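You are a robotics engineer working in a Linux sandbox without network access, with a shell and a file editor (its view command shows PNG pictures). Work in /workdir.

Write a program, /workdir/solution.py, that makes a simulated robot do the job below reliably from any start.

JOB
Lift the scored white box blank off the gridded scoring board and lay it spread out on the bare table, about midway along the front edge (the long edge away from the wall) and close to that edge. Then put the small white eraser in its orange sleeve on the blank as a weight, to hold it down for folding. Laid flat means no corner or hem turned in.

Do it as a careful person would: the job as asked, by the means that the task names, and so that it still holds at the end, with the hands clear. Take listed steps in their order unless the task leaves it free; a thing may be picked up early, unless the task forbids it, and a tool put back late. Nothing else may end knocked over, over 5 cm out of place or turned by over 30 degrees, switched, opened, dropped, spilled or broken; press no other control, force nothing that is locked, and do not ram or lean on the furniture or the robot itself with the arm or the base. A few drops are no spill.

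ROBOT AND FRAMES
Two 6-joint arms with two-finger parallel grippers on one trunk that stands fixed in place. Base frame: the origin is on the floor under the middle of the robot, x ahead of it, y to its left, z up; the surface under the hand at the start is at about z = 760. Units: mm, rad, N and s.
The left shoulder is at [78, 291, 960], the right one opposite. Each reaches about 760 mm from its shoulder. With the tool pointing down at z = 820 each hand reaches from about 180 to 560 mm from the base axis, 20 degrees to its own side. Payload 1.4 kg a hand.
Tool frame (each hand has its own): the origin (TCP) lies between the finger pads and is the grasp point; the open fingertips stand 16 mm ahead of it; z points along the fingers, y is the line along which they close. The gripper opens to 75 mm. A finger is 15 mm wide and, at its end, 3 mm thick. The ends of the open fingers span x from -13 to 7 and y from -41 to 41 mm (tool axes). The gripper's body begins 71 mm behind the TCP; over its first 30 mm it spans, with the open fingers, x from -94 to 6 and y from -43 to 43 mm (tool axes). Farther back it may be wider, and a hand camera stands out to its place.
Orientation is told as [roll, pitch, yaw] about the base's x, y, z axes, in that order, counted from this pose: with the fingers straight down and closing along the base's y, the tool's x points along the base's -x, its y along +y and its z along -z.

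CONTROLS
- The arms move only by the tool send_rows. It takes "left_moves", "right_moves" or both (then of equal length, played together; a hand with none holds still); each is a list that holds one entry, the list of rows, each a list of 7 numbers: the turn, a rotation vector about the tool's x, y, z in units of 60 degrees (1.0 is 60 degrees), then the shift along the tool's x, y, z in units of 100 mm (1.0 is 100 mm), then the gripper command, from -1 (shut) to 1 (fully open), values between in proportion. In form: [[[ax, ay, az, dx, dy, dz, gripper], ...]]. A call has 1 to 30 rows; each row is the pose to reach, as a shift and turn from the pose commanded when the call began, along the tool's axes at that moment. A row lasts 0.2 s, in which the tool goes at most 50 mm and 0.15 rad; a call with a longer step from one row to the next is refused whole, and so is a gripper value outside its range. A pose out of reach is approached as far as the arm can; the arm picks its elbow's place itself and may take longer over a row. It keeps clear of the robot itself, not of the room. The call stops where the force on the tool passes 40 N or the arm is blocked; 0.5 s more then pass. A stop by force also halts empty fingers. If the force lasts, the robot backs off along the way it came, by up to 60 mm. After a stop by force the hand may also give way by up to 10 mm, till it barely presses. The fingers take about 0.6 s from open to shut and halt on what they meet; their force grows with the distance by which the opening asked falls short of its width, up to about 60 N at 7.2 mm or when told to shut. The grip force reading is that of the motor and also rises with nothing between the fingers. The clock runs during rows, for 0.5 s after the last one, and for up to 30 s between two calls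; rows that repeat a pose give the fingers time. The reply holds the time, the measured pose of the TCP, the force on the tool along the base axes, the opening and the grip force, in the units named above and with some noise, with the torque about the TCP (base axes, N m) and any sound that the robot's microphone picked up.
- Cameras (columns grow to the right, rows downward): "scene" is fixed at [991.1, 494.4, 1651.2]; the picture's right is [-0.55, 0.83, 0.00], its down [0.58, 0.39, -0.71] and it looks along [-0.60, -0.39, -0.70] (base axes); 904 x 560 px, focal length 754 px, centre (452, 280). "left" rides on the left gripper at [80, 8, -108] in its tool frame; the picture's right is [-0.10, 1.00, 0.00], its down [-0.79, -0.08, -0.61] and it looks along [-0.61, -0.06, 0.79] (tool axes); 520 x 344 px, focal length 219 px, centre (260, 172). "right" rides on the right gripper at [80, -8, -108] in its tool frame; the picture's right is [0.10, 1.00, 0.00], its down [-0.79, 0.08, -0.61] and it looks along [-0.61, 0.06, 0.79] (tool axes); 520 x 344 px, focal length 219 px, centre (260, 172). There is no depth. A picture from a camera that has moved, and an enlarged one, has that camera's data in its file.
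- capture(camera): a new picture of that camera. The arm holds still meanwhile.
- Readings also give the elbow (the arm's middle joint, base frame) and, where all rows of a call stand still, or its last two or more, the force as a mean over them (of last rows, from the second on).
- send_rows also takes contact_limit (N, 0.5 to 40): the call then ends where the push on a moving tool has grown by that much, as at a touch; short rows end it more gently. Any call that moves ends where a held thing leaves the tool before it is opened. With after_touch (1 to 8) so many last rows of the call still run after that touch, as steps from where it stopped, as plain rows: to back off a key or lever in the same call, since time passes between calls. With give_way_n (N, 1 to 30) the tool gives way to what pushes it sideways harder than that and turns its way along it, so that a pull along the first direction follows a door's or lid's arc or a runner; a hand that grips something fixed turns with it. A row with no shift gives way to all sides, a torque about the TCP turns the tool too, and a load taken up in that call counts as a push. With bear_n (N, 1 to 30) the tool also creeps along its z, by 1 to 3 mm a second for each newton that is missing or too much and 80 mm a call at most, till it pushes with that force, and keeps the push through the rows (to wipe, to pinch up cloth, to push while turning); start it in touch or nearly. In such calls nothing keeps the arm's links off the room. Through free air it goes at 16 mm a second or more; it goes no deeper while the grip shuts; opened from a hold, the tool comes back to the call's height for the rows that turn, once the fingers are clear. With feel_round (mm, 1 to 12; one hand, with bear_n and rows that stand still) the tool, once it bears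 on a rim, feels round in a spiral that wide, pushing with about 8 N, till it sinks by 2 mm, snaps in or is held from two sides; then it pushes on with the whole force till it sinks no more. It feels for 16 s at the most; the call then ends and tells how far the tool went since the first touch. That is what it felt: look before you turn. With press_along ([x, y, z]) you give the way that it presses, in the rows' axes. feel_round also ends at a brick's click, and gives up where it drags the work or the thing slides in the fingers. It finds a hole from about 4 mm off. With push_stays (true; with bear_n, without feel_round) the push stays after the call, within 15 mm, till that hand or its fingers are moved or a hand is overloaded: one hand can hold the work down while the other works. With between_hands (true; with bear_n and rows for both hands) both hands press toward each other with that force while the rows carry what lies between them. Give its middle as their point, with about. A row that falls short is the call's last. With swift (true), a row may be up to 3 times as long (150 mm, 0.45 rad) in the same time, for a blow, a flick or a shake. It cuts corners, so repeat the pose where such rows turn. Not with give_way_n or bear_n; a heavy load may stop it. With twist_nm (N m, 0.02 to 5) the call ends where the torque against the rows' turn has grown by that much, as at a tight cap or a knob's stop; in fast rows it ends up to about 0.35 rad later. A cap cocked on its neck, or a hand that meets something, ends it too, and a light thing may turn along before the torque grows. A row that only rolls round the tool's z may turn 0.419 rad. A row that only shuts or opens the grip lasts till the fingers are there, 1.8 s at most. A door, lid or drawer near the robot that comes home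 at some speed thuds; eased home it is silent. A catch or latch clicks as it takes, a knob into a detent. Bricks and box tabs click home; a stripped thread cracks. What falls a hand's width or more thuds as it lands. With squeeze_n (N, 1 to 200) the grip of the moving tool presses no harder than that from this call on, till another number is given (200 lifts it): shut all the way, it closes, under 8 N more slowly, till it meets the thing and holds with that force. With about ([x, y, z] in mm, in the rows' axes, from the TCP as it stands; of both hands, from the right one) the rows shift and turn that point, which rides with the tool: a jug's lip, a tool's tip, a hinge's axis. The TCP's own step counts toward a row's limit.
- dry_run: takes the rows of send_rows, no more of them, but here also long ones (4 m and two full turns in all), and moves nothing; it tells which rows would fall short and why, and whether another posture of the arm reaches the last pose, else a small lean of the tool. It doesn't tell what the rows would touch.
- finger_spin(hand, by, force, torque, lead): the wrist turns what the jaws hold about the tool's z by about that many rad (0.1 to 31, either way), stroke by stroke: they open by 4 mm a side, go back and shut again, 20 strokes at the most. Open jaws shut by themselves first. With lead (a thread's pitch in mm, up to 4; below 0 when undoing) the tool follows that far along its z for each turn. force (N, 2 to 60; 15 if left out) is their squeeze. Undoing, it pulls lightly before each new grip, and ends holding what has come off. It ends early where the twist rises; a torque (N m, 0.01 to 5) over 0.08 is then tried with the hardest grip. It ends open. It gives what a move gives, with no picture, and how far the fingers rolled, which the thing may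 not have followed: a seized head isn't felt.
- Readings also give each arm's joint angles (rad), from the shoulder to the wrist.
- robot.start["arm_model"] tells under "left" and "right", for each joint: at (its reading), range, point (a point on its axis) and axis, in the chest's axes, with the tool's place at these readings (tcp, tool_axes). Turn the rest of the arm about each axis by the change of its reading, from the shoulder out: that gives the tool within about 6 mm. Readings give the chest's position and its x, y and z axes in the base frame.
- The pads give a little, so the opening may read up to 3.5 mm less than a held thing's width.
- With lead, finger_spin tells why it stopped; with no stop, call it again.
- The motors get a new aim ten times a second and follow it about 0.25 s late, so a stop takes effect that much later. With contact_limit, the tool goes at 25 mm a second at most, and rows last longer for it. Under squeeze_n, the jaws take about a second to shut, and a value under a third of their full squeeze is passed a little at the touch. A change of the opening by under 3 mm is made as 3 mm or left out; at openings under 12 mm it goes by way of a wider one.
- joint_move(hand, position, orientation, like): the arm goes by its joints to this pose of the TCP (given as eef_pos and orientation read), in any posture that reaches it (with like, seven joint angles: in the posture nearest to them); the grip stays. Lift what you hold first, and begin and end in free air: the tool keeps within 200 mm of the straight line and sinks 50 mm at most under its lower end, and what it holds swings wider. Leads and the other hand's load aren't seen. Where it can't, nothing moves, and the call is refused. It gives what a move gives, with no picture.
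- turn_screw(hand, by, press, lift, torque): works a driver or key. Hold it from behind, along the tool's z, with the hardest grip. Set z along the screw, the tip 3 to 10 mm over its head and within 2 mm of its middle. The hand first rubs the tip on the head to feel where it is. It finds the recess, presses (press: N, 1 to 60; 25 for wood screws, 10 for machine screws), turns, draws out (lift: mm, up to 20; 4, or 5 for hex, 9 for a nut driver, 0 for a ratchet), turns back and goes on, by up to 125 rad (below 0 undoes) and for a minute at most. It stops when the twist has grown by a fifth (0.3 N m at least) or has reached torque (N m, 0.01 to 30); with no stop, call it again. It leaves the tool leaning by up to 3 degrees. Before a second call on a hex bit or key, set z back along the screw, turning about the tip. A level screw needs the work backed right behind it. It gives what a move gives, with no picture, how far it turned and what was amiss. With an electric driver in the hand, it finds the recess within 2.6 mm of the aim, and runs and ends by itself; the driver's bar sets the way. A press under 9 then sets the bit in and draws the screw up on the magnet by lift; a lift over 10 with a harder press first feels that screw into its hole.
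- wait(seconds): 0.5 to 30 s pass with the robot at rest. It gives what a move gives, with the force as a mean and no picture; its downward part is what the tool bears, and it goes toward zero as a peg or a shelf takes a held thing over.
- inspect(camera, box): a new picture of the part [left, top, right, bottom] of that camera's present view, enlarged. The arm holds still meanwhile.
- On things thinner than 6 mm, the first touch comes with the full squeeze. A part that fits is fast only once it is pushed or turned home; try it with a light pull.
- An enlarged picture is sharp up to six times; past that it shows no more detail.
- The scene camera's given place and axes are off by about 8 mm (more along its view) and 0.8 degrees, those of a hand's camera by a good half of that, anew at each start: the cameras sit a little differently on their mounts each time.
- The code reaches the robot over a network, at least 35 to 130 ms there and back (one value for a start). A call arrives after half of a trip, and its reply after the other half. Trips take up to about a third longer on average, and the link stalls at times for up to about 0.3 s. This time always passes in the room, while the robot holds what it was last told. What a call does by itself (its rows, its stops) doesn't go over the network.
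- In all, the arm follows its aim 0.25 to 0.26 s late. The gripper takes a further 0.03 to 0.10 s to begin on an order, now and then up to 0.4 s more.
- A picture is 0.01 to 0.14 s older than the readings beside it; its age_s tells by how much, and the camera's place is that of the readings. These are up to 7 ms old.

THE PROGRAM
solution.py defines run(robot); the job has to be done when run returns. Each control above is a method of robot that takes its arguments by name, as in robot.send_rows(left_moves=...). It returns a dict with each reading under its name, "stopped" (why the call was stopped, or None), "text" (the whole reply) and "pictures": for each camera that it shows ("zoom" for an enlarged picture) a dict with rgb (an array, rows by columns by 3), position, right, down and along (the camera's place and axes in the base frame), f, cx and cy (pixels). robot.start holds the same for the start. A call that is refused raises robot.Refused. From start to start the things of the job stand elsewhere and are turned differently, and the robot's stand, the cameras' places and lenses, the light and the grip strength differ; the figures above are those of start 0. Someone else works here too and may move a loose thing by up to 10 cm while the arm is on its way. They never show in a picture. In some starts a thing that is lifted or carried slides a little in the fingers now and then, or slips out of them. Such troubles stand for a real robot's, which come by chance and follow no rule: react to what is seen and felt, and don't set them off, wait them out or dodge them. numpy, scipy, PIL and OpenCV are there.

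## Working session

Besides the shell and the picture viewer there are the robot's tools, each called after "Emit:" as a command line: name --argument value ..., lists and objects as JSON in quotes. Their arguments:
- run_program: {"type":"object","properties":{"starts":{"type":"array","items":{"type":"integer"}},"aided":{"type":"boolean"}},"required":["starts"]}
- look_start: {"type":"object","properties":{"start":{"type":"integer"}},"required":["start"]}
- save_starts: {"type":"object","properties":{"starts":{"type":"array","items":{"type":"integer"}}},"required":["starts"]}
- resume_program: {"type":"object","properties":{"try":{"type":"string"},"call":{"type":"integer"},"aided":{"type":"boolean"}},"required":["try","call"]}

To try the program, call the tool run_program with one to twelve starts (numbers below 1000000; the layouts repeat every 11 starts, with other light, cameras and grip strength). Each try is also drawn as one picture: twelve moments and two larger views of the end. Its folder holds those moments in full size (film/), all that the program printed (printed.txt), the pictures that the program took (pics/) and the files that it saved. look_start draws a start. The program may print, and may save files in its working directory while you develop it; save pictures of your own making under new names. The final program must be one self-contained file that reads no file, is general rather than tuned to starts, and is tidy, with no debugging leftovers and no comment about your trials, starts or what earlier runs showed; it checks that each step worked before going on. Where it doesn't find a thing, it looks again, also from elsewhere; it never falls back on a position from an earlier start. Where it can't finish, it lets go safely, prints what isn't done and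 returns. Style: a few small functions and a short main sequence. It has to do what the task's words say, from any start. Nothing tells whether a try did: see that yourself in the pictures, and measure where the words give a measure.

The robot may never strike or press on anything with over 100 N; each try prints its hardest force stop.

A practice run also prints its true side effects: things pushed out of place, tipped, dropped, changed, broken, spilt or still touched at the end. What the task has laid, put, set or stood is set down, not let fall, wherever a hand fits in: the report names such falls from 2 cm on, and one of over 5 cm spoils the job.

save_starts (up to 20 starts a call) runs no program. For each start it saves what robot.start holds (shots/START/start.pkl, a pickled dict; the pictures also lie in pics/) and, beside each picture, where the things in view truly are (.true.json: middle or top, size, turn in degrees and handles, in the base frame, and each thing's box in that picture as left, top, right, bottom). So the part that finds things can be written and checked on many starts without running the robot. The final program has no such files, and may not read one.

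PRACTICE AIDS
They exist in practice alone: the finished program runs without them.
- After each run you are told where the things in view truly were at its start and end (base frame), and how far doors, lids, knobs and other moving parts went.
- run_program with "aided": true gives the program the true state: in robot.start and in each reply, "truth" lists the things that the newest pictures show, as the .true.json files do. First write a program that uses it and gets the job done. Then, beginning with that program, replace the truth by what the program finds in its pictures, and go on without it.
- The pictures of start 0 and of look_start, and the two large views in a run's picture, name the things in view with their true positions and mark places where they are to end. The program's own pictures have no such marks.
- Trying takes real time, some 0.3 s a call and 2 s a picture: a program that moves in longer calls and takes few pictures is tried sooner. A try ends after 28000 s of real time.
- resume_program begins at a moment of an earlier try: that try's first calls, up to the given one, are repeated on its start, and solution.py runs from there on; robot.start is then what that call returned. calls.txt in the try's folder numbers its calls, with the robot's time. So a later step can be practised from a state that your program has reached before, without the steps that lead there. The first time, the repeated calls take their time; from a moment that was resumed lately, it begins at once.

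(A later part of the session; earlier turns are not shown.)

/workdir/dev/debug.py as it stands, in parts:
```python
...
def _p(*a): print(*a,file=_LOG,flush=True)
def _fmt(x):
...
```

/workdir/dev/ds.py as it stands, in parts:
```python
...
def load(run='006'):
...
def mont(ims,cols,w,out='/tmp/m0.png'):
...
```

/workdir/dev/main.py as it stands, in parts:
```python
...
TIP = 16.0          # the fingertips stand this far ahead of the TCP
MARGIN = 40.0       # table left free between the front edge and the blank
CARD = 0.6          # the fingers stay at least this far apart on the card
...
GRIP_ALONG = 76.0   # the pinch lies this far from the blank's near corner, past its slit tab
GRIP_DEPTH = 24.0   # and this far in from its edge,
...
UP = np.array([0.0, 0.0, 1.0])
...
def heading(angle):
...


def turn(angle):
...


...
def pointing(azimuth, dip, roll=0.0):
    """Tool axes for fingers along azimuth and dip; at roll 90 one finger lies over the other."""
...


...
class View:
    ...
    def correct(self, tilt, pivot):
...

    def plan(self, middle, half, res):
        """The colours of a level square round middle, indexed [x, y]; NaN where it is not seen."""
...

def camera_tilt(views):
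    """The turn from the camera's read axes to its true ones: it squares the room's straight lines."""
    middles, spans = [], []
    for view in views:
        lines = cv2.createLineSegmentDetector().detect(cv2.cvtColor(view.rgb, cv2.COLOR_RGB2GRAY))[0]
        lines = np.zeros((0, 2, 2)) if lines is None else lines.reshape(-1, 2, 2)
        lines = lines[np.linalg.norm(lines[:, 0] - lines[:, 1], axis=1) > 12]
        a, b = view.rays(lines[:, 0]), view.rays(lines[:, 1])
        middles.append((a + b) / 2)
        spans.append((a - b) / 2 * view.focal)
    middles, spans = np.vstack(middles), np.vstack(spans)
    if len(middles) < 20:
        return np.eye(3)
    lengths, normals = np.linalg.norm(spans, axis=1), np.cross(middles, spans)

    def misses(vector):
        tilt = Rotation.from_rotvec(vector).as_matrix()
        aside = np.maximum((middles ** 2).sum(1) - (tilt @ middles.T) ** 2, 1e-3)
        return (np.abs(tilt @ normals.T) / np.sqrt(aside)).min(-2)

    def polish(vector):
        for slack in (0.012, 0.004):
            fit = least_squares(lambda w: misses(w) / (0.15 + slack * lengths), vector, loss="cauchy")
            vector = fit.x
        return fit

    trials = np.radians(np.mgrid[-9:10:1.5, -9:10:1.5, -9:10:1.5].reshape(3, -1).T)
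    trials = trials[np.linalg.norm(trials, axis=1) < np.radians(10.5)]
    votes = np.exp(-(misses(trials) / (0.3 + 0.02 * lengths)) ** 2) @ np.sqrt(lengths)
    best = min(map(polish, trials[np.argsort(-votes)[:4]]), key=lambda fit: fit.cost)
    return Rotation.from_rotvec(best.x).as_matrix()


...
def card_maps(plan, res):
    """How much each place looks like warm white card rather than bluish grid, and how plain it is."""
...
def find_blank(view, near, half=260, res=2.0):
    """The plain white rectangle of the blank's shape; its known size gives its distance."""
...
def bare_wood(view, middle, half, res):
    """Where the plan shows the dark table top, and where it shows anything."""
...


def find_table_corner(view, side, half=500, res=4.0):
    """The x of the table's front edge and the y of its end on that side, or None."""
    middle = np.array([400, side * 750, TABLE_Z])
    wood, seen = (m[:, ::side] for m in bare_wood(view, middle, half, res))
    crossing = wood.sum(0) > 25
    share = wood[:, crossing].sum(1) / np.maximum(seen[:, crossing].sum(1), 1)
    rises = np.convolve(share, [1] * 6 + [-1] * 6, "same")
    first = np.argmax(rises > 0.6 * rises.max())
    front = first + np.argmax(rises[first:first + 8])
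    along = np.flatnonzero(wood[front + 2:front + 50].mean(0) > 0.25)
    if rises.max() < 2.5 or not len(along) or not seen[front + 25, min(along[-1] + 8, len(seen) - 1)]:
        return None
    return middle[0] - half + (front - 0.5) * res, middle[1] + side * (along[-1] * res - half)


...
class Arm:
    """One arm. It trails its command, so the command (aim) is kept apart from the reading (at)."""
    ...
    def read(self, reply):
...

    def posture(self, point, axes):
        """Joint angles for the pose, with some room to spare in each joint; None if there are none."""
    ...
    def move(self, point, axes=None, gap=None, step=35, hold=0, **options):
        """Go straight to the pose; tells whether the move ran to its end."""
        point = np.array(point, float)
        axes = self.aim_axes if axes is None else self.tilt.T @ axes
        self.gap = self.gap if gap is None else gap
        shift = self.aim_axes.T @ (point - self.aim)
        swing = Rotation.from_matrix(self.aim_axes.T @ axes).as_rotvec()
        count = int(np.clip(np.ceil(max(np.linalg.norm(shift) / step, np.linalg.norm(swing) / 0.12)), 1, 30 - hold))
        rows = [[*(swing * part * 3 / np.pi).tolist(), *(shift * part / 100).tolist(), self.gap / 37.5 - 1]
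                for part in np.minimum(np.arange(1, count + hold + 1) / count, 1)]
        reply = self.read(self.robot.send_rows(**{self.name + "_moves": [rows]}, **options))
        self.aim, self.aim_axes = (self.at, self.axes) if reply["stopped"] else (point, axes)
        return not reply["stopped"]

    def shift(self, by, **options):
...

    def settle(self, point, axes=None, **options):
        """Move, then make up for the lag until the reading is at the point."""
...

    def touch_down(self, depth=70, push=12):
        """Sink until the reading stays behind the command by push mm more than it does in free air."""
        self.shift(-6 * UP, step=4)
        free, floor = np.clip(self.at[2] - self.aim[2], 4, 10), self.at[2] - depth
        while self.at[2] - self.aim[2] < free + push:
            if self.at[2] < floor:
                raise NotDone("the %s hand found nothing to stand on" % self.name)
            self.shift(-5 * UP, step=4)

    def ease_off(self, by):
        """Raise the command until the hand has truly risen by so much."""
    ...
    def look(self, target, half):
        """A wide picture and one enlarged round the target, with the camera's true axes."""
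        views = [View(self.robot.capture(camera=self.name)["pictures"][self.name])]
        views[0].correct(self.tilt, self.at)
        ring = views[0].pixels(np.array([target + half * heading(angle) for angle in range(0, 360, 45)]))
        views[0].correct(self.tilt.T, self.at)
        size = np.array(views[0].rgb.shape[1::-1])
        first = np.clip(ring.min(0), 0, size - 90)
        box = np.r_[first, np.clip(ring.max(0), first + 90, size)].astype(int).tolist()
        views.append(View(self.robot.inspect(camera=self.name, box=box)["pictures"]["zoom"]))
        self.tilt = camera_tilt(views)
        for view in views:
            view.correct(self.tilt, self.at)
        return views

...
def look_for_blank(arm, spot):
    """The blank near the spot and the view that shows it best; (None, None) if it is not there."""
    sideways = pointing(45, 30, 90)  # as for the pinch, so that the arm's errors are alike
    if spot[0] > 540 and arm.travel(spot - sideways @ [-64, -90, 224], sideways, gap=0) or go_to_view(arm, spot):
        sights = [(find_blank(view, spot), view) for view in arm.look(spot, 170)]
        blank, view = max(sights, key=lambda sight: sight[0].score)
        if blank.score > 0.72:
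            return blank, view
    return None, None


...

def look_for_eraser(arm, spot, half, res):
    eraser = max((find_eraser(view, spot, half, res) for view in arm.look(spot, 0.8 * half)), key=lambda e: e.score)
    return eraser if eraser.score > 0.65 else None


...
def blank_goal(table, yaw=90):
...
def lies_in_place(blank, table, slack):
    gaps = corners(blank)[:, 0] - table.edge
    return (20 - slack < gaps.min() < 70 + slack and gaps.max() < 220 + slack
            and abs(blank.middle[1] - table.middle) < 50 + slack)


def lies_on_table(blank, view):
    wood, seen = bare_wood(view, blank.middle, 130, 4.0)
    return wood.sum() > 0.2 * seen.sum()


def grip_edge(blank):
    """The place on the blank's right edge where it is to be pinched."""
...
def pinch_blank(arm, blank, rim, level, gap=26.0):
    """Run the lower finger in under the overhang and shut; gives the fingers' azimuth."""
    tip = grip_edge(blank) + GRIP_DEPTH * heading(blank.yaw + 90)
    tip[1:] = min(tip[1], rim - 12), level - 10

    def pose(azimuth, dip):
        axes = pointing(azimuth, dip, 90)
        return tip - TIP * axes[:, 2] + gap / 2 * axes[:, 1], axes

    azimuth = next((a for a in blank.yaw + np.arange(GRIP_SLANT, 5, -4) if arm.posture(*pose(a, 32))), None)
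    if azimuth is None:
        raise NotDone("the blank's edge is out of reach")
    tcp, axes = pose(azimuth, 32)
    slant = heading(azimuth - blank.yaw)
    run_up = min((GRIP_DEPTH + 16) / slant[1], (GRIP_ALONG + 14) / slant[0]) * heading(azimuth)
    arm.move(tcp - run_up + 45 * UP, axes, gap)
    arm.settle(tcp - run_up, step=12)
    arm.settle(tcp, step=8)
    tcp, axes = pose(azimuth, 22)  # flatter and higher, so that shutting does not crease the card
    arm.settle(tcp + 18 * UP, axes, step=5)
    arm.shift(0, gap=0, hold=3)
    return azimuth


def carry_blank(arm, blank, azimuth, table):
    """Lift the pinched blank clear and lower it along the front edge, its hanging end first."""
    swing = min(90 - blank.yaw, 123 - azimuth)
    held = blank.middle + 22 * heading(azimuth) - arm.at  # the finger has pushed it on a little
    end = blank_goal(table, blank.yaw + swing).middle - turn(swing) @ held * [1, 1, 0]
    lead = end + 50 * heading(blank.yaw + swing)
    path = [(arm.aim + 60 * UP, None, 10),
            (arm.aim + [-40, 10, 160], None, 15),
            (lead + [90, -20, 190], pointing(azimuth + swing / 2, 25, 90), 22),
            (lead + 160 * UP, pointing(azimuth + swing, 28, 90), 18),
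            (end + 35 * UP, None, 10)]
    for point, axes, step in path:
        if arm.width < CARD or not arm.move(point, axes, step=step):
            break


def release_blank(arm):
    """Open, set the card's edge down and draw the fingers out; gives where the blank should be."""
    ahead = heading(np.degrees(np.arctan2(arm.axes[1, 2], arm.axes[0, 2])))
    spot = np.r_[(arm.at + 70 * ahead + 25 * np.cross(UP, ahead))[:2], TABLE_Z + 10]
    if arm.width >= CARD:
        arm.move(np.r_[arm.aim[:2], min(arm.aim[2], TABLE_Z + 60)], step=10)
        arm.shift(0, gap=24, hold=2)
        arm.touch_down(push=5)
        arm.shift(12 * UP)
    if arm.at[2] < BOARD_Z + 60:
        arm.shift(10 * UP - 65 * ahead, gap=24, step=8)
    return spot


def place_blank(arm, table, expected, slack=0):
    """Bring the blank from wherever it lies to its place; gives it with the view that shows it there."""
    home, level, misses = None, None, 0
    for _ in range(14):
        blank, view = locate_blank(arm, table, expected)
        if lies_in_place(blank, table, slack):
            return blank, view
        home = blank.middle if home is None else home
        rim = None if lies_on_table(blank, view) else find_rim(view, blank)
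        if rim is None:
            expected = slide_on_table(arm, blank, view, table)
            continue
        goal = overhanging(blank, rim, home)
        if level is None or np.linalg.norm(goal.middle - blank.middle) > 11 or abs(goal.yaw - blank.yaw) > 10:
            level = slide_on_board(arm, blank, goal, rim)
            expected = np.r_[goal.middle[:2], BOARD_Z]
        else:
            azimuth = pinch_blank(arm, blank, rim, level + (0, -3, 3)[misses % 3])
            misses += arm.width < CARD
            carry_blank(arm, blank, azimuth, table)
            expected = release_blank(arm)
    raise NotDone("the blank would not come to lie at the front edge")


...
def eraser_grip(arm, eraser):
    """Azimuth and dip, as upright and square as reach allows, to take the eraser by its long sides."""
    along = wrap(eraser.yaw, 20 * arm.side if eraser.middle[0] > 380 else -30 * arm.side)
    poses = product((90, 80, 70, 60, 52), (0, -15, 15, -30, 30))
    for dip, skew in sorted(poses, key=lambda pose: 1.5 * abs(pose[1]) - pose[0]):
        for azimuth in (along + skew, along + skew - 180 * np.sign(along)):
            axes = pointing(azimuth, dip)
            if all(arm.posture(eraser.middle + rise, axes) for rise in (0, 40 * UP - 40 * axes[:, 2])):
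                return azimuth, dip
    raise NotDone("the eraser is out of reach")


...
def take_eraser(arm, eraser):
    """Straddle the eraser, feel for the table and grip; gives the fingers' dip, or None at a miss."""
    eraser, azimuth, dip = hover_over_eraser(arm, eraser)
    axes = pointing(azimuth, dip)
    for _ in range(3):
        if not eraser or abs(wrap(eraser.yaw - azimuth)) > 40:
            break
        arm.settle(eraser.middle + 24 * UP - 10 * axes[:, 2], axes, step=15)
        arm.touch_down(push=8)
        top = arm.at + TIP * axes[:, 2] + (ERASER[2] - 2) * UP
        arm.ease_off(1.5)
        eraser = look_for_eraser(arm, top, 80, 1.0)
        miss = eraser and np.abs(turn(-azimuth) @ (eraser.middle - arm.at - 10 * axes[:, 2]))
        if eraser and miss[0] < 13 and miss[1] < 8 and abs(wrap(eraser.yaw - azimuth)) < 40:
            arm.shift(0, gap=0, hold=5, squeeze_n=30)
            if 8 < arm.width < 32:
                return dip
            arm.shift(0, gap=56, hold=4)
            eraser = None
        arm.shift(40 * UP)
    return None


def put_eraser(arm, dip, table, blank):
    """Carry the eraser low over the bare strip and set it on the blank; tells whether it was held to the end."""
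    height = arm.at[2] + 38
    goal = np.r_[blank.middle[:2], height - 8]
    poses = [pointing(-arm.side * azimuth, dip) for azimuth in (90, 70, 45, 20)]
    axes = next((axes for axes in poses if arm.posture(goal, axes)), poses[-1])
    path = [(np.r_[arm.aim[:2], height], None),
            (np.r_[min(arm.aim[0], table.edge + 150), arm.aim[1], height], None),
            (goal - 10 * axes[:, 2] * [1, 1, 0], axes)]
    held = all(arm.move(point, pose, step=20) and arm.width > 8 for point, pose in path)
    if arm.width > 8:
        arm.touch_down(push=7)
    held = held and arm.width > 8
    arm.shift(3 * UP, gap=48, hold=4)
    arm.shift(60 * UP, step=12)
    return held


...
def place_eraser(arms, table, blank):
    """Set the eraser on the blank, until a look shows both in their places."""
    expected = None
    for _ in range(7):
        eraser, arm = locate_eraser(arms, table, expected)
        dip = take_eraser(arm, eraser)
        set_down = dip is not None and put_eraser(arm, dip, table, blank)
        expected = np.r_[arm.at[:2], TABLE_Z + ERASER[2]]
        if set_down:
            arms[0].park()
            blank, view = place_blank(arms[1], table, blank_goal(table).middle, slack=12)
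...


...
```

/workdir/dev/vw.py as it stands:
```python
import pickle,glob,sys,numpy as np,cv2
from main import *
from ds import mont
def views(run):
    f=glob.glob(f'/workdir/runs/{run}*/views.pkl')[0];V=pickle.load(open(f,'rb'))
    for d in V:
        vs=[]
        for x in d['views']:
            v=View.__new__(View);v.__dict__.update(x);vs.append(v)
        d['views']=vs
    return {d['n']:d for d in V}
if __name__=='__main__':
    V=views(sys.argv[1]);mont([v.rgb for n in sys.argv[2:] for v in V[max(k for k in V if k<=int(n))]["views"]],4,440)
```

Emit:
resume_program --try "011_start30" --call 29 --aided true

```text
start 30: the program ran to its end; ended at 52 s after 27 calls; force stops 0; side effects: none; picture: runs/012_start30/film.png
truly, at the start (base frame, mm): white box blank middle [720.0, 83.0, 779.0], its own corners [[600.0, 115.0, 779.0], [630.0, -2.0, 779.0], [839.0, 51.0, 779.0], [810.0, 168.0, 779.0]], 100% lying open; table front strip top [355.0, 50.0, 760.0], turned -90.0 degrees; eraser middle [557.0, 342.0, 766.0], turned 169.0 degrees; swing-out ruler middle [569.0, -112.0, 773.0], turned to 0.0 degrees (shut 88.0, open 0.0); orange box blank middle [615.0, 435.0, 760.0], its own corners [[510.0, 501.0, 761.0], [504.0, 380.0, 761.0], [720.0, 369.0, 761.0], [726.0, 490.0, 761.0]], 100% lying open; grid sheet middle [648.0, 51.0, 760.0], its own corners [[508.0, 267.0, 760.0], [508.0, -165.0, 760.0], [788.0, -165.0, 760.0], [788.0, 267.0, 760.0]], 100% lying open
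truly, at the end (base frame, mm): white box blank middle [723.0, 25.0, 779.0], its own corners [[620.0, 93.0, 779.0], [612.0, -27.0, 783.0], [827.0, -42.0, 778.0], [835.0, 78.0, 779.0]], 100% lying open; table front strip top [355.0, 50.0, 760.0], turned -90.0 degrees; eraser middle [557.0, 342.0, 766.0], turned 169.0 degrees; grid sheet middle [648.0, 51.0, 760.0], its own corners [[508.0, 267.0, 760.0], [508.0, -165.0, 760.0], [788.0, -165.0, 760.0], [788.0, 267.0, 760.0]], 100% lying open; scoring board middle [716.0, 83.0, 774.0], turned -90.0 degrees; swing-out ruler middle [569.0, -112.0, 773.0], turned to 0.0 degrees (shut 88.0, open 0.0); gift box middle [890.0, -50.0, 780.0], turned -86.0 degrees; clear guide rail middle [717.0, 199.0, 813.0], turned to 91.0 degrees (shut 0.0, open 92.0); folded paper slip middle [667.0, -251.0, 769.0], its own corners [[624.0, -231.0, 762.0], [659.0, -298.0, 762.0], [661.0, -297.0, 763.0], [626.0, -231.0, 763.0]], 52% lying open; gift box middle [885.0, -155.0, 780.0], turned -95.0 degrees; folded scrap paper middle [664.0, -262.0, 763.0], its own corners [[604.0, -239.0, 760.0], [656.0, -325.0, 760.0], [656.0, -324.0, 761.0], [605.0, -239.0, 761.0]], 51% lying open; paper offcut middle [655.0, -271.0, 760.0], its own corners [[591.0, -266.0, 760.0], [629.0, -330.0, 760.0], [719.0, -276.0, 760.0], [681.0, -212.0, 760.0]], 100% lying open; red tea light middle [940.0, 70.0, 768.0], turned -90.0 degrees; scoring slider middle [874.0, 204.0, 822.0], slid to 0.0 (shut 0.0, open 305.0); cream card panel middle [865.0, -280.0, 760.0], its own corners [[827.0, -215.0, 760.0], [818.0, -339.0, 760.0], [903.0, -345.0, 760.0], [912.0, -221.0, 760.0]], 100% lying open; green tea light middle [995.0, 70.0, 768.0], turned -90.0 degrees
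truly, parts that move: swing-out ruler turns from 88 (shut) to 0 (open) degrees: 0 at the start, 0 to 0 on the way, 0 at the end; clear guide rail turns from 0 (shut) to 92 (open) degrees: 91 at the start, 91 to 91 on the way, 91 at the end; scoring slider slides from 0 (shut) to 305 (open) mm: 0 at the start, 0 to 0 on the way, 0 at the end; scoring button slides from 0 (shut) to 2 (open) mm: -0 at the start, -0 to -0 on the way, -0 at the end
```

```bash
cd /workdir/dev; cat ../runs/012_start30/log.txt | cut -c1-200; python - <<'EOF'
import pickle
from ds import mont
ims=pickle.load(open('/workdir/runs/012_start30/ims.pkl','rb'));print(len(ims))
idx=list(range(len(ims)))[-9:]
print(idx);mont([ims[i] for i in idx],3,520)
EOF
```

```text
t[0,-1,1] 3 look_for_blank (F([721,28,780],15,0.99),V) @[572,-29,966] lag[2,2,-3] w0.0  B[719, 24, 779] 15 z[779, 777, 779, 779]
3 find_rim 0.4  
0 [644,-73,845] [0,2,6] 25.9  B[719, 24, 779] 15 z[779, 777, 779, 779]
1 [643,-76,790] [-1,1,2] 25.9  B[719, 24, 779] 15 z[779, 777, 779, 779]
2 [644,-76,792] [-1,0,-1] 25.9  B[719, 24, 779] 15 z[779, 777, 779, 779]
3 [644,-75,792] [0,0,-3] 25.9  B[719, 24, 779] 15 z[779, 777, 779, 779]
4 [699,-22,805] [3,-2,8] 25.9  B[721, 29, 779] 13 z[779, 778, 779, 779]
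5 [695,-19,790] [3,-2,4] 25.9  B[716, 16, 799] 11 z[825, 761, 777, 858]
6 [694,-20,790] [2,-2,0] 25.9  B[715, 18, 797] 12 z[822, 761, 776, 851]
7 [694,-20,791] [1,-1,-4] 25.9  B[715, 21, 795] 12 z[819, 761, 774, 842]
8 [689,-19,804] [-4,2,-11] 25.9  B[724, 27, 780] -6 z[784, 780, 776, 780]
9 [692,-23,807] [-5,0,-14] 25.9  B[723, 25, 779] -4 z[779, 783, 778, 779]
10 [694,-23,812] [-4,-1,-13] 25.9  B[723, 25, 779] -4 z[779, 783, 778, 779]
11 [694,-23,812] [-4,-1,-13] 0.0  B[723, 25, 779] -4 z[779, 783, 778, 779]
27 pinch_blank 47.1 @[694,-23,812] lag[-4,-1,-13] w0.0 
12
[3, 4, 5, 6, 7, 8, 9, 10, 11]
```

View /tmp/m0.png

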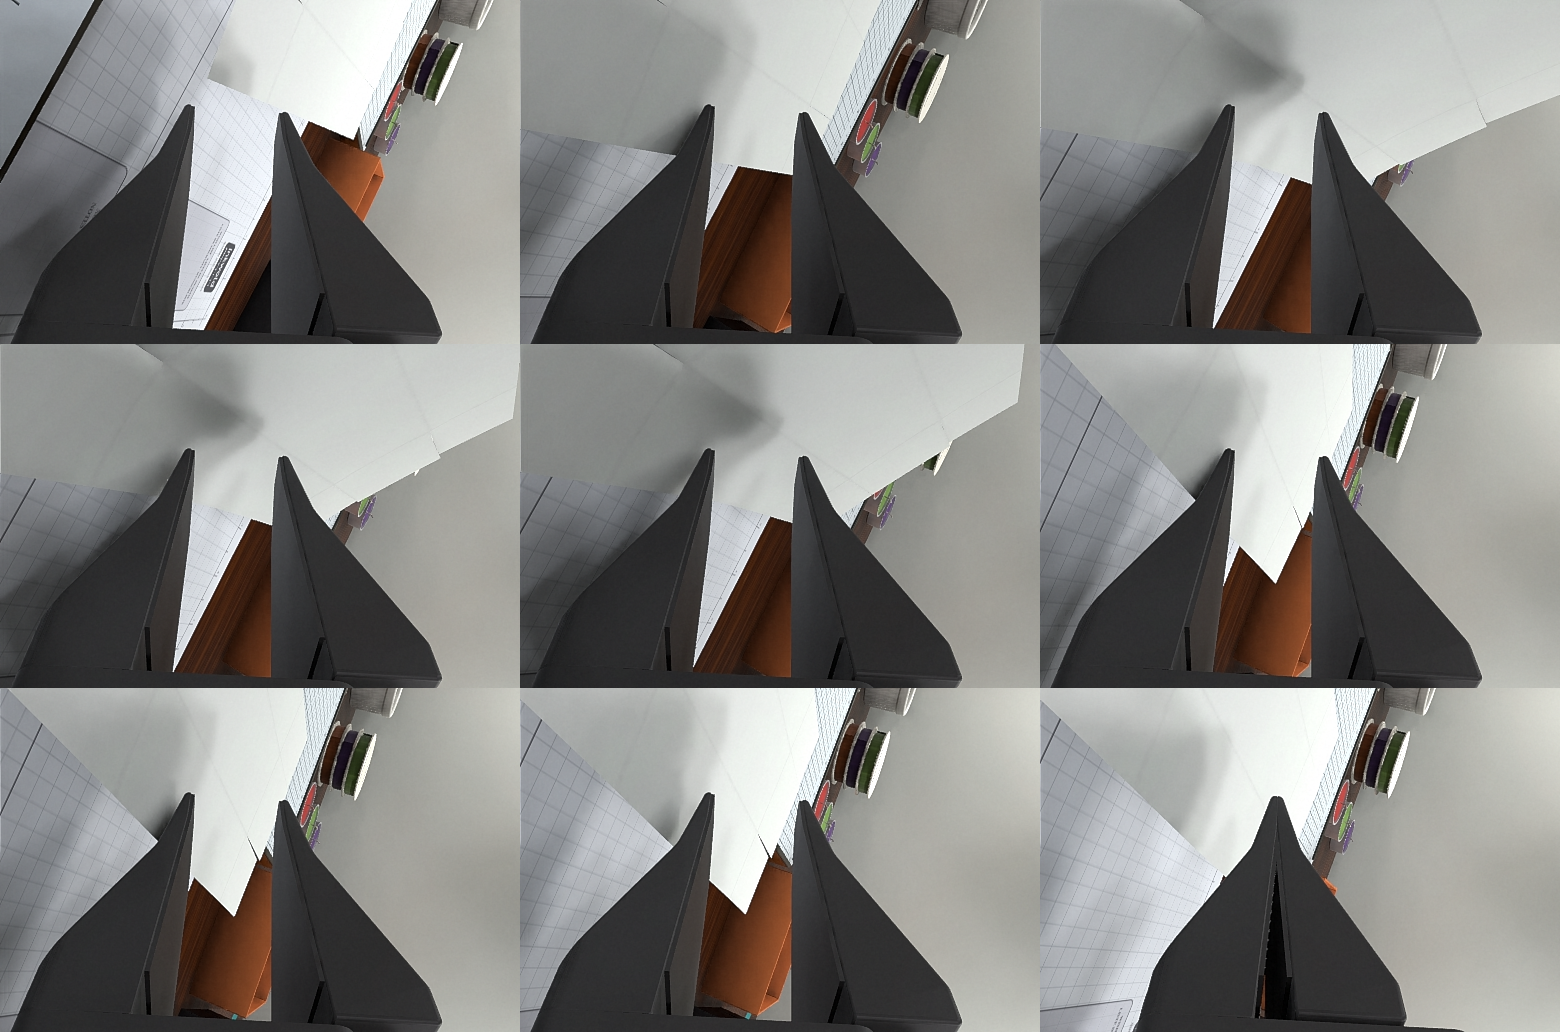

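```bash
cd /workdir/dev; cat > t_ik.py <<'EOF'
import pickle,glob,time,types
from main import *
np.set_printoptions(precision=2,suppress=True)
st=pickle.load(open(glob.glob('/workdir/shots/*/start.pkl')[0],'rb'))
R=types.SimpleNamespace(start=st);arm=Arm(R,'right');left=Arm(R,'left')
if __name__=='__main__':
  print(arm.model['range'].T)
  for x,y in((303,-49),(340,-55),(331,4),(390,-60),(390,-10),(405,-60)):
    s=''
    for az in(123,118,110):
      for dip in(28,):
        ah=heading(az);ok=lambda p,a,d:'1' if arm.posture(np.array(p,float),pointing(a,d,90)) else '.'
        p=np.array([x,y,790.]);q=p-65*ah
        s+=f' az{az}: lay'+ok(p,az,dip)+ok(p+[0,0,160]+50*heading(90),az,dip)+' out'+ok(q,az,dip)+' up'+ok(q+100*UP,az,dip)+ok(q+100*UP,az-20,dip)+ok(q+100*UP,az-20,dip+20)+ok(q+50*UP,az-10,dip+10)
    print(x,y,s)
EOF
python t_ik.py; grep -h TEXT ../runs/0*/log.txt | cut -c1-170
```

```text
[[-2.58 -1.54  0.    0.03 -1.54  0.03 -2.06]
 [ 3.02  2.06  0.    3.05  1.54  3.11  2.06]]
303 -49  az123: lay11 out1 up1111 az118: lay11 out1 up1111 az110: lay11 out1 up1111
340 -55  az123: lay11 out1 up.111 az118: lay11 out1 up1111 az110: lay11 out1 up1111
331 4  az123: lay11 out1 up1111 az118: lay11 out1 up1111 az110: lay11 out1 up1111
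390 -60  az123: lay1. out. up.111 az118: lay11 out. up.111 az110: lay11 out1 up1111
390 -10  az123: lay1. out. up.111 az118: lay11 out1 up.111 az110: lay11 out1 up1111
405 -60  az123: lay1. out. up.111 az118: lay1. out. up.111 az110: lay11 out1 up1111
  TEXT 53 time: 72.0 | left_eef_pos: [301.4, 400.8, 981.2] | left_orientation: [0.007, -0.093, 0.0] | left_ft_force: [0.3, -0.4, 0.7] | left_torque: [0.04, 0.02, -0.01] |
  TEXT 53 time: 66.5 | left_eef_pos: [300.6, 401.0, 979.4] | left_orientation: [0.004, -0.091, 0.004] | left_ft_force: [0.7, -0.4, -0.2] | left_torque: [0.05, 0.01, 0.02]
  TEXT 87 ['right hand out of reach, approached as far as the arm can: row 3 (row 3: joint 4 at its end (1 is at the shoulder); short by 36.0 mm and 0.0 rad)']
  TEXT 76 ['right hand out of reach, approached as far as the arm can: row 1 (row 1: joint 4 at its end (1 is at the shoulder); short by 24.0 mm and 0.0 rad)']
  TEXT 55 ['right hand out of reach, approached as far as the arm can: row 3 (row 3: joint 4 at its end (1 is at the shoulder); short by 20.0 mm and 0.0 rad)']
  TEXT 55 ['right hand out of reach, approached as far as the arm can: row 2 (row 2: joint 4 at its end (1 is at the shoulder); short by 12.0 mm and 0.017 rad)']
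  TEXT 52 ['right hand out of reach, approached as far as the arm can: row 7 (row 7: joint 4 at its end (1 is at the shoulder); short by 8.0 mm and 0.0 rad)']
  TEXT 53 ['right hand out of reach, approached as far as the arm can: row 1 (row 1: joint 4 at its end (1 is at the shoulder); short by 12.0 mm and 0.0 rad)']
  TEXT 59 ['right hand out of reach, approached as far as the arm can: row 1 (row 1: joint 4 at its end (1 is at the shoulder); short by 35.0 mm and 0.0 rad)']
  TEXT 86 ['left hand out of reach, approached as far as the arm can: row 4 (row 4: joint 6 at its end (1 is at the shoulder); short by 4.0 mm and 0.017 rad)']
  TEXT 55 ['right hand out of reach, approached as far as the arm can: row 3 (row 3: joint 4 at its end (1 is at the shoulder); short by 35.0 mm and 0.0 rad)']
```

```bash
cd /workdir/runs; for s in 31 32 33 34 36; do echo == $s; grep -v -e find_rim -e TEXT 011_start$s/log.txt | sed 's/look_for_//; s/ z\[.*//; s/lag\[[^]]*\] //' | cut -c1-130 | tail -n +2; done
```

```text
== 31
t[1,1,-2] 11 blank (F([672,37,779],14,0.95),V) @[514,-50,977] w0.0  B[670, 32, 779] 14
26 slide 778.3 @[661,-46,825] w0.0 
t[1,1,-2] 30 blank (F([673,-23,779],15,0.98),V) @[522,-78,964] w0.0  B[672, -26, 779] 15
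40 pinch_blank 47.0 @[646,-74,806] w1.0 
45 carry_blank None @[338,-46,801] w1.0 
t[1,-2,-3] 58 blank (F([271,14,761],84,0.89),V) @[280,-91,1003] w74.9  B[271, 19, 760] 84
73 slide 762.3 @[285,-4,823] w0.0 
t[0,-2,-2] 77 blank (F([286,7,759],-89,0.86),V) @[286,-80,996] w74.9  B[287, 11, 760] 91
t[1,2,-2] 81 eraser F([512,273,772],196,0.83) @[424,288,1006] w74.9  E[517, 282, 766] -162
t[7,-1,0] 84 eraser F([523,290,772],200,0.89) @[510,273,856] w56.0  E[517, 282, 766] -162
t[6,-1,0] 87 eraser F([523,290,772],200,0.89) @[523,291,856] w56.0  E[517, 282, 766] -162
t[6,0,0] 104 eraser F([519,284,772],200,0.80) @[524,289,781] w56.0  E[517, 282, 766] -162
105 take_eraser 90 @[525,289,784] w21.3 
116 put_eraser True @[285,10,838] w47.9 
t[1,-2,-3] 121 blank (F([287,7,762],-89,0.79),V) @[285,-83,993] w74.9  B[287, 11, 760] 91
== 32
t[-1,-3,0] 11 blank (F([670,28,783],14,0.95),V) @[515,-52,978] w0.0  B[670, 32, 779] 14
28 slide 778.9 @[660,-55,826] w0.0 
t[-1,-3,0] 32 blank (F([671,-32,785],15,0.97),V) @[520,-87,964] w0.0  B[671, -28, 779] 15
41 pinch_blank 46.6 @[643,-83,808] w1.1 
46 carry_blank None @[338,-48,801] w1.1 
t[0,-2,2] 58 blank (F([268,7,768],85,0.88),V) @[282,-90,1004] w74.9  B[271, 15, 760] 85
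78 slide 762.5 @[309,16,824] w0.0 
t[0,-3,2] 82 blank (F([292,8,769],-89,0.87),V) @[286,-80,996] w74.9  B[294, 16, 760] 91
t[0,4,-2] 86 eraser F([496,252,772],336,0.92) @[424,287,1007] w74.9  E[505, 262, 766] -21
t[2,0,1] 89 eraser F([504,258,772],340,0.95) @[495,254,854] w56.2  E[505, 262, 766] -21
t[1,2,-2] 102 eraser F([503,257,770],340,0.96) @[505,258,778] w56.2  E[505, 262, 766] -21
103 take_eraser 90 @[506,259,779] w21.2 
116 put_eraser True @[290,11,824] w48.2 
t[0,-2,2] 121 blank (F([287,9,769],-88,0.75),V) @[285,-82,993] w74.9  B[290, 16, 760] 92
== 33
t[0,0,0] 11 blank (F([719,32,786],14,0.94),V) @[564,-64,980] w0.0  B[720, 33, 779] 14
25 slide 787.4 @[701,-50,834] w0.0 
t[-1,0,0] 29 blank (F([719,-30,786],14,0.97),V) @[568,-84,962] w0.0  B[719, -26, 779] 15
38 pinch_blank 46.3 @[690,-81,812] w1.4 
43 carry_blank None @[388,-63,803] w1.4 
t[-1,0,0] 56 blank (F([328,-4,767],86,0.94),V) @[332,-106,1003] w74.9  B[328, -8, 760] 87
t[3,-1,1] 60 eraser F([519,293,772],4,0.92) @[422,326,974] w74.9  E[507, 287, 766] 5
t[5,-1,0] 63 eraser F([508,291,772],8,0.89) @[518,294,854] w56.2  E[507, 287, 766] 5
t[5,0,0] 79 eraser F([503,287,770],8,0.87) @[510,291,778] w56.2  E[507, 287, 766] 5
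80 take_eraser 90 @[510,290,778] w21.2 
93 put_eraser True @[326,-1,823] w48.2 
t[-1,0,1] 98 blank (F([326,-4,767],87,0.89),V) @[334,-98,994] w74.9  B[328, -8, 760] 87
== 34
t[-1,0,2] 11 blank (F([723,35,790],14,0.92),V) @[561,-60,981] w0.0  B[720, 32, 779] 14
30 slide 793.6 @[714,-45,833] w0.0 
t[-1,1,2] 34 blank (F([728,-24,789],14,0.93),V) @[573,-79,962] w0.0  B[724, -25, 779] 15
43 pinch_blank 46.3 @[700,-74,825] w1.0 
48 carry_blank None @[383,-56,801] w1.0 
t[-2,1,2] 62 blank (F([324,3,762],84,0.89),V) @[328,-97,1004] w75.1  B[325, -3, 760] 84
t[3,1,3] 66 eraser F([512,299,772],328,0.94) @[419,330,974] w75.1  E[500, 288, 766] -35
t[3,2,3] 69 eraser F([500,291,772],328,0.94) @[513,300,857] w56.1  E[500, 288, 766] -35
t[3,3,3] 87 eraser F([498,289,770],328,0.96) @[507,290,777] w56.1  E[500, 288, 766] -35
88 take_eraser 90 @[504,291,777] w21.4 
101 put_eraser True @[322,8,822] w48.3 
t[-2,1,2] 106 blank (F([317,4,761],83,0.80),V) @[331,-94,994] w75.1  B[319, -2, 760] 83
== 36
t[0,-2,0] 11 blank (F([669,32,776],14,0.95),V) @[512,-45,977] w0.0  B[670, 32, 779] 14
27 slide 776.5 @[655,-55,816] w0.0 
t[0,-3,0] 31 blank (F([670,-28,778],15,0.99),V) @[521,-85,965] w0.0  B[672, -28, 779] 16
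41 pinch_blank 47.2 @[642,-79,804] w1.0 
46 carry_blank None @[336,-43,802] w1.0 
t[1,-2,1] 58 blank (F([274,16,766],83,0.94),V) @[279,-85,1002] w74.5  B[272, 27, 760] 83
78 slide 761.2 @[287,-3,819] w0.0 
t[0,-2,1] 82 blank (F([289,12,766],87,0.92),V) @[284,-74,996] w75.1  B[286, 23, 760] 87
t[0,2,-2] 86 eraser F([497,255,772],224,0.86) @[420,294,1007] w75.1  E[499, 259, 766] -134
t[2,1,-1] 89 eraser F([500,259,772],224,0.91) @[495,256,854] w56.1  E[499, 259, 766] -134
t[0,1,-1] 105 eraser F([503,263,770],224,0.92) @[503,260,778] w55.8  E[499, 259, 766] -134
106 take_eraser 90 @[502,259,778] w21.1 
119 put_eraser True @[288,16,823] w48.3 
t[1,-2,1] 124 blank (F([271,11,769],79,0.81),V) @[282,-77,993] w75.1  B[270, 23, 760] 79
```

```bash
cd /workdir/dev; python - <<'EOF'
from vw import *
ims=[]
for r,n in(('011_start32',121),('011_start31',121),('011_start34',106),('011_start36',124)):
    d=views(r)[n]
    print([round(float(find_blank(v,d['target']).score),2) for v in d['views']])
    v=d['views'][1];ims.append(v.rgb)
    c,p=card_maps(v.plan(d['target'],160,2.0),2.0)
    g=np.hstack([np.clip(np.nan_to_num(c)*200,0,255),p*255]).astype(np.uint8)
    ims.append(cv2.resize(np.dstack([g]*3),(v.rgb.shape[1],v.rgb.shape[0])))
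mont(ims,4,440)
EOF
```

```text
[0.74, 0.75]
[0.79, 0.78]
[0.71, 0.8]
[0.81, 0.81]<stdin>:8: RuntimeWarning: invalid value encountered in cast
```

View /tmp/m0.png

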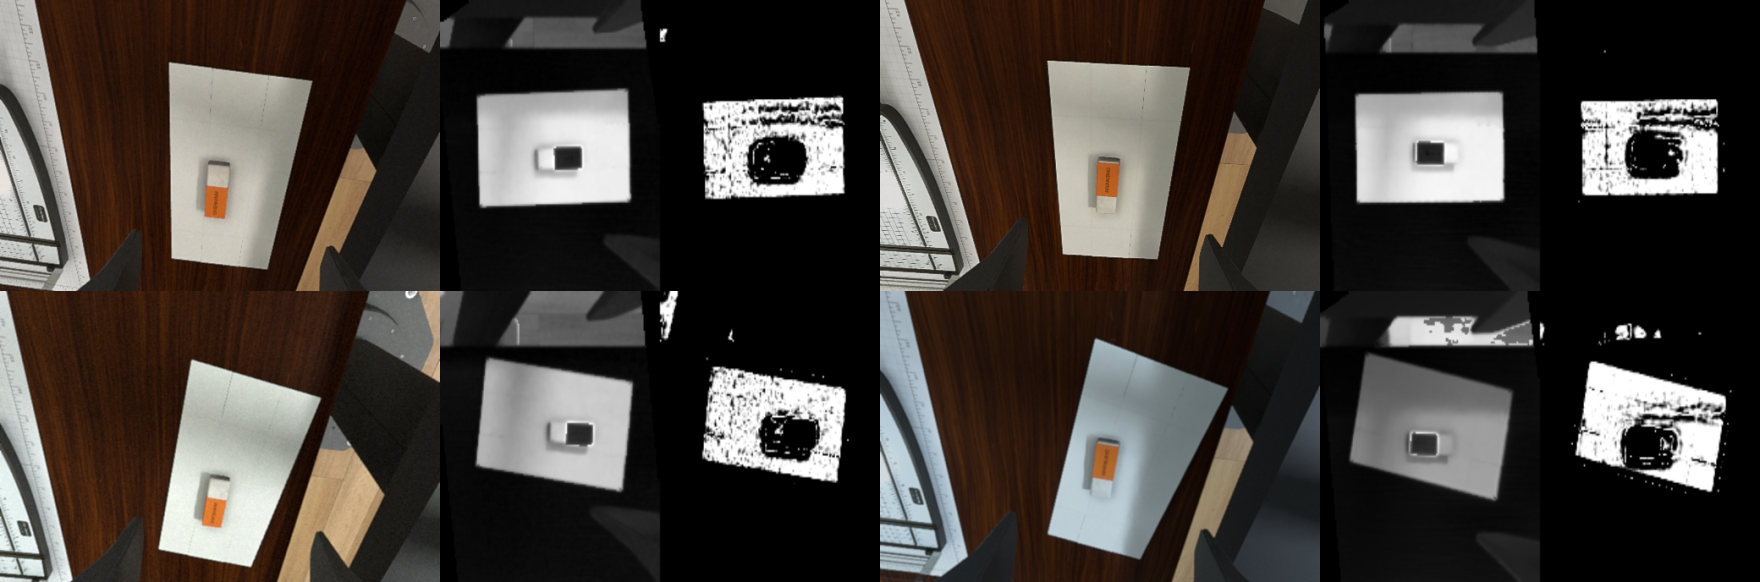

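```bash
cd /workdir/dev; cp main.py main_v2.py; python - <<'EOF'
s=open('main.py').read()
def rep(a,b):
    global s
    assert s.count(a)==1,(s.count(a),a)
    s=s.replace(a,b)
rep("MARGIN = 40.0 ","MARGIN = 50.0 ")
# tilt prior
rep('''def camera_tilt(views):
    """The turn from the camera's read axes to its true ones: it squares the room's straight lines."""
''','''def camera_tilt(views, guess):
    """The turn, near the guess, from the camera's read axes to its true ones: it squares the room's lines."""
''')
rep('''    if len(middles) < 20:
        return np.eye(3)
''','''    if len(middles) < 20:
        return guess
''')
rep('''    lengths, normals = np.linalg.norm(spans, axis=1), np.cross(middles, spans)
''','''    lengths, normals = np.linalg.norm(spans, axis=1), np.cross(middles, spans)
    likely = Rotation.from_matrix(guess).as_rotvec()
''')
rep('''    def polish(vector):
        for slack in (0.012, 0.004):
            fit = least_squares(lambda w: misses(w) / (0.15 + slack * lengths), vector, loss="cauchy")
''','''    def costs(vector, slack):
        return np.r_[np.sqrt(np.log1p((misses(vector) / (0.15 + slack * lengths)) ** 2)), (vector - likely) / 0.025]

    def polish(vector):
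        for slack in (0.012, 0.004):
            fit = least_squares(costs, vector, args=(slack,))
''')
rep('''    best = min(map(polish, trials[np.argsort(-votes)[:4]]), key=lambda fit: fit.cost)''',
    '''    best = min(map(polish, [likely, *trials[np.argsort(-votes)[:4]]]), key=lambda fit: fit.cost)''')
rep("self.tilt = camera_tilt(views)","self.tilt = camera_tilt(views, self.tilt)")
# short rows
rep('''        self.aim, self.aim_axes = (self.at, self.axes) if reply["stopped"] else (point, axes)
        return not reply["stopped"]
''','''        ended = not reply["stopped"] and "out of reach" not in reply["text"]
        self.aim, self.aim_axes = (point, axes) if ended else (self.at, self.axes)
        return ended
''')
rep('''    def touch_down(self''','''    def creep(self, point, step=8):
        """Go in short calls, each making up for the lag, so that the reading keeps to the straight line."""
        count = int(np.ceil(np.linalg.norm(point - self.at) / step))
        for place in np.linspace(self.at, point, count + 1)[1:]:
            self.shift(np.clip(place - self.at, -15, 15))

    def touch_down(self''')
rep('''    run_up = min((GRIP_DEPTH + 16) / slant[1], (GRIP_ALONG + 14) / slant[0]) * heading(azimuth)
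''','''    run_up = min((GRIP_DEPTH + 20) / slant[1], (GRIP_ALONG + 14) / slant[0]) * heading(azimuth)
''')
rep('''    arm.settle(tcp, step=8)
''','''    arm.creep(tcp)
''')
rep("level - 10","level - 11")
rep('''    swing = min(90 - blank.yaw, 123 - azimuth)
    held = blank.middle + 22 * heading(azimuth) - arm.at  # the finger has pushed it on a little
    end = blank_goal(table, blank.yaw + swing).middle - turn(swing) @ held * [1, 1, 0]
    lead = end + 50 * heading(blank.yaw + swing)
''','''    held = blank.middle + 30 * heading(azimuth) - arm.at  # the finger has pushed it on a little
    for swing in min(93 - blank.yaw, 125 - azimuth) - np.arange(0, 40, 3):
        end = blank_goal(table, blank.yaw + swing).middle - turn(swing) @ held * [1, 1, 0]
        lead, axes = end + 50 * heading(blank.yaw + swing), pointing(azimuth + swing, 28, 90)
        if arm.posture(lead + 160 * UP, axes) and arm.posture(end + 40 * UP - 65 * heading(azimuth + swing), axes):
            break
''')
rep("(lead + 160 * UP, pointing(azimuth + swing, 28, 90), 18),","(lead + 160 * UP, axes, 18),")
rep('''    for point, axes, step in path:
        if arm.width < CARD or not arm.move(point, axes, step=step):''','''    for point, pose, step in path:
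        if arm.width < CARD or not arm.move(point, pose, step=step):''')
rep('''        arm.shift(10 * UP - 65 * ahead, gap=24, step=8)
''','''        arm.shift(10 * UP - 65 * ahead, gap=24, step=8)
        arm.shift(100 * UP, axes=turn(-20) @ arm.tilt @ arm.aim_axes, step=20)
''')
rep('''    return (20 - slack < gaps.min() < 70 + slack and gaps.max() < 220 + slack''','''    return (24 - slack < gaps.min() < 80 + slack and gaps.max() < 222 + slack''')
# wood share
rep('''def lies_on_table(blank, view):
    wood, seen = bare_wood(view, blank.middle, 130, 4.0)
    return wood.sum() > 0.2 * seen.sum()


''','')
rep('''def find_table_corner(''','''def wood_share(view, blank):
    """How much of the square round the blank is bare table."""
    wood, seen = bare_wood(view, blank.middle, 130, 4.0)
    return wood.sum() / max(seen.sum(), 1)


def find_table_corner(''')
rep("None if lies_on_table(blank, view) else","None if wood_share(view, blank) > 0.2 else")
rep("        if blank.score > 0.72:","        if blank.score > (0.58 if wood_share(view, blank) > 0.42 else 0.72):")
# eraser
rep('''def look_for_eraser(arm, spot, half, res):
''','''def look_for_eraser(arm, spot, half, res, least=0.62):
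''')
rep("if eraser.score > 0.65 else None","if eraser.score > least else None")
rep("        eraser = look_for_eraser(arm, top, 80, 1.0)\n","        eraser = look_for_eraser(arm, top, 70, 1.0, least=0.3)  # it lies in the hand's shadow\n")
rep("gives the fingers' dip, or None at a miss","gives the hand's azimuth and dip, or None at a miss")
rep("                return dip\n","                return azimuth, dip\n")
rep('''def put_eraser(arm, dip, table, blank):''','''def put_eraser(arm, azimuth, dip, table, blank):''')
rep('''    poses = [pointing(-arm.side * azimuth, dip) for azimuth in (90, 70, 45, 20)]
    axes = next((axes for axes in poses if arm.posture(goal, axes)), poses[-1])
''','''    final = next((a for a in -arm.side * np.array([90, 70, 45, 20]) if arm.posture(goal, pointing(a, dip))), 0)
    axes = pointing(final, dip)
''')
rep('''arm.aim[1], height], None),''','''arm.aim[1], height], pointing((azimuth + final) / 2, dip)),''')
rep('''        arm.touch_down(push=7)
''','''        arm.touch_down(push=7)
        arm.ease_off(0.5)  # fingers that open while they press would drag the blank
''')
rep("arm.shift(3 * UP, gap=48, hold=4)","arm.shift(0, gap=48, hold=4)")
rep('''        dip = take_eraser(arm, eraser)
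        set_down = dip is not None and put_eraser(arm, dip, table, blank)
''','''        grip = take_eraser(arm, eraser)
        set_down = grip and put_eraser(arm, *grip, table, blank)
''')
open('main.py','w').write(s)
EOF
cat > t_tilt.py <<'EOF'
import glob,sys
from vw import *
rv=lambda t:np.degrees(Rotation.from_matrix(t).as_rotvec())
D=[];W=[]
for d in sorted(glob.glob('/workdir/runs/011_*')):
    r=d.split('/')[-1];V=views(r);o=''
    for n,x in list(V.items())[:16]:
        if x['hand']=='right' and x['target'][0]<480 and abs(x['target'][1])<200:
            b,v=max(((find_blank(v,x['target']),v) for v in x['views']),key=lambda s:s[0].score);W.append(round(wood_share(v,b),2))
        for v in x['views']: v.correct(x['tilt'].T,x['at'])
        t=rv(camera_tilt(x['views'],np.eye(3)));t0=rv(x['tilt']);D.append(np.abs(t-t0).max())
        if D[-1]>0.7:o+=f' {n}:{t0.round().astype(int).tolist()}->{t.round().astype(int).tolist()}'
    print(r,o)
print(np.percentile(D,[50,80,90]),W)
EOF
python t_tilt.py
```

```text
011_start30 
011_start31  84:[7, -1, 0]->[4, -1, 0] 87:[6, -1, 0]->[4, -1, 0] 104:[6, 0, 0]->[4, 1, -1]
011_start32 
011_start33 
011_start34 
011_start35  82:[1, 0, 6]->[-1, 0, 3] 110:[-2, -11, 1]->[-2, -1, 2] 124:[-1, -7, 1]->[1, -3, 3] 141:[-1, -19, 1]->[-1, -8, 1]
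011_start36 
011_start39 
[0.02973431 0.1271027  0.38350992] [np.float64(0.49), np.float64(0.5), np.float64(0.43), np.float64(0.5), np.float64(0.48), np.float64(0.44), np.float64(0.53), np.float64(0.5), np.float64(0.45), np.float64(0.46), np.float64(0.43), np.float64(0.4), np.float64(0.42), np.float64(0.43), np.float64(0.43), np.float64(0.43), np.float64(0.48), np.float64(0.41), np.float64(0.44)]
```

```bash
cd /workdir/dev; sed -i 's/wood_share(view, blank) > 0.42/wood_share(view, blank) > 0.37/' main.py; cat >> debug.py <<'EOF'
_creep=Arm.creep
def _creep2(s,point,**k):
    zs=[];sh=s.shift
    def shift(*a,**kw):
        r=sh(*a,**kw);zs.append(int(round(s.at[2]-point[2])));return r
    s.shift=shift
    try:_creep(s,point,**k)
    finally: del s.shift
    _p('  creep dz',zs,'miss',_fmt(s.at-point))
Arm.creep=_creep2
EOF
cat > lg.sh <<'EOF'
#!/bin/bash
# lg.sh RUN [starts]: short logs
r=$1;shift
for d in /workdir/runs/${r}_start*; do s=${d##*start}; if [ $# -eq 0 ] || [[ " $* " == *" $s "* ]]; then echo "== $s"; grep -v -e find_rim $d/log.txt | sed 's/look_for_//; s/lag\[[^]]*\] //; s/hand out of reach, approached as far as the arm can//; s/, /,/g; s/,V)//; s/ z\[7[67][0-9],7[67][0-9],7[67][0-9],7[67][0-9]\]//' | cut -c1-150; fi; done
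EOF
chmod +x lg.sh; cat main.py debug.py > ../solution.py
```

```text
(no output)
```

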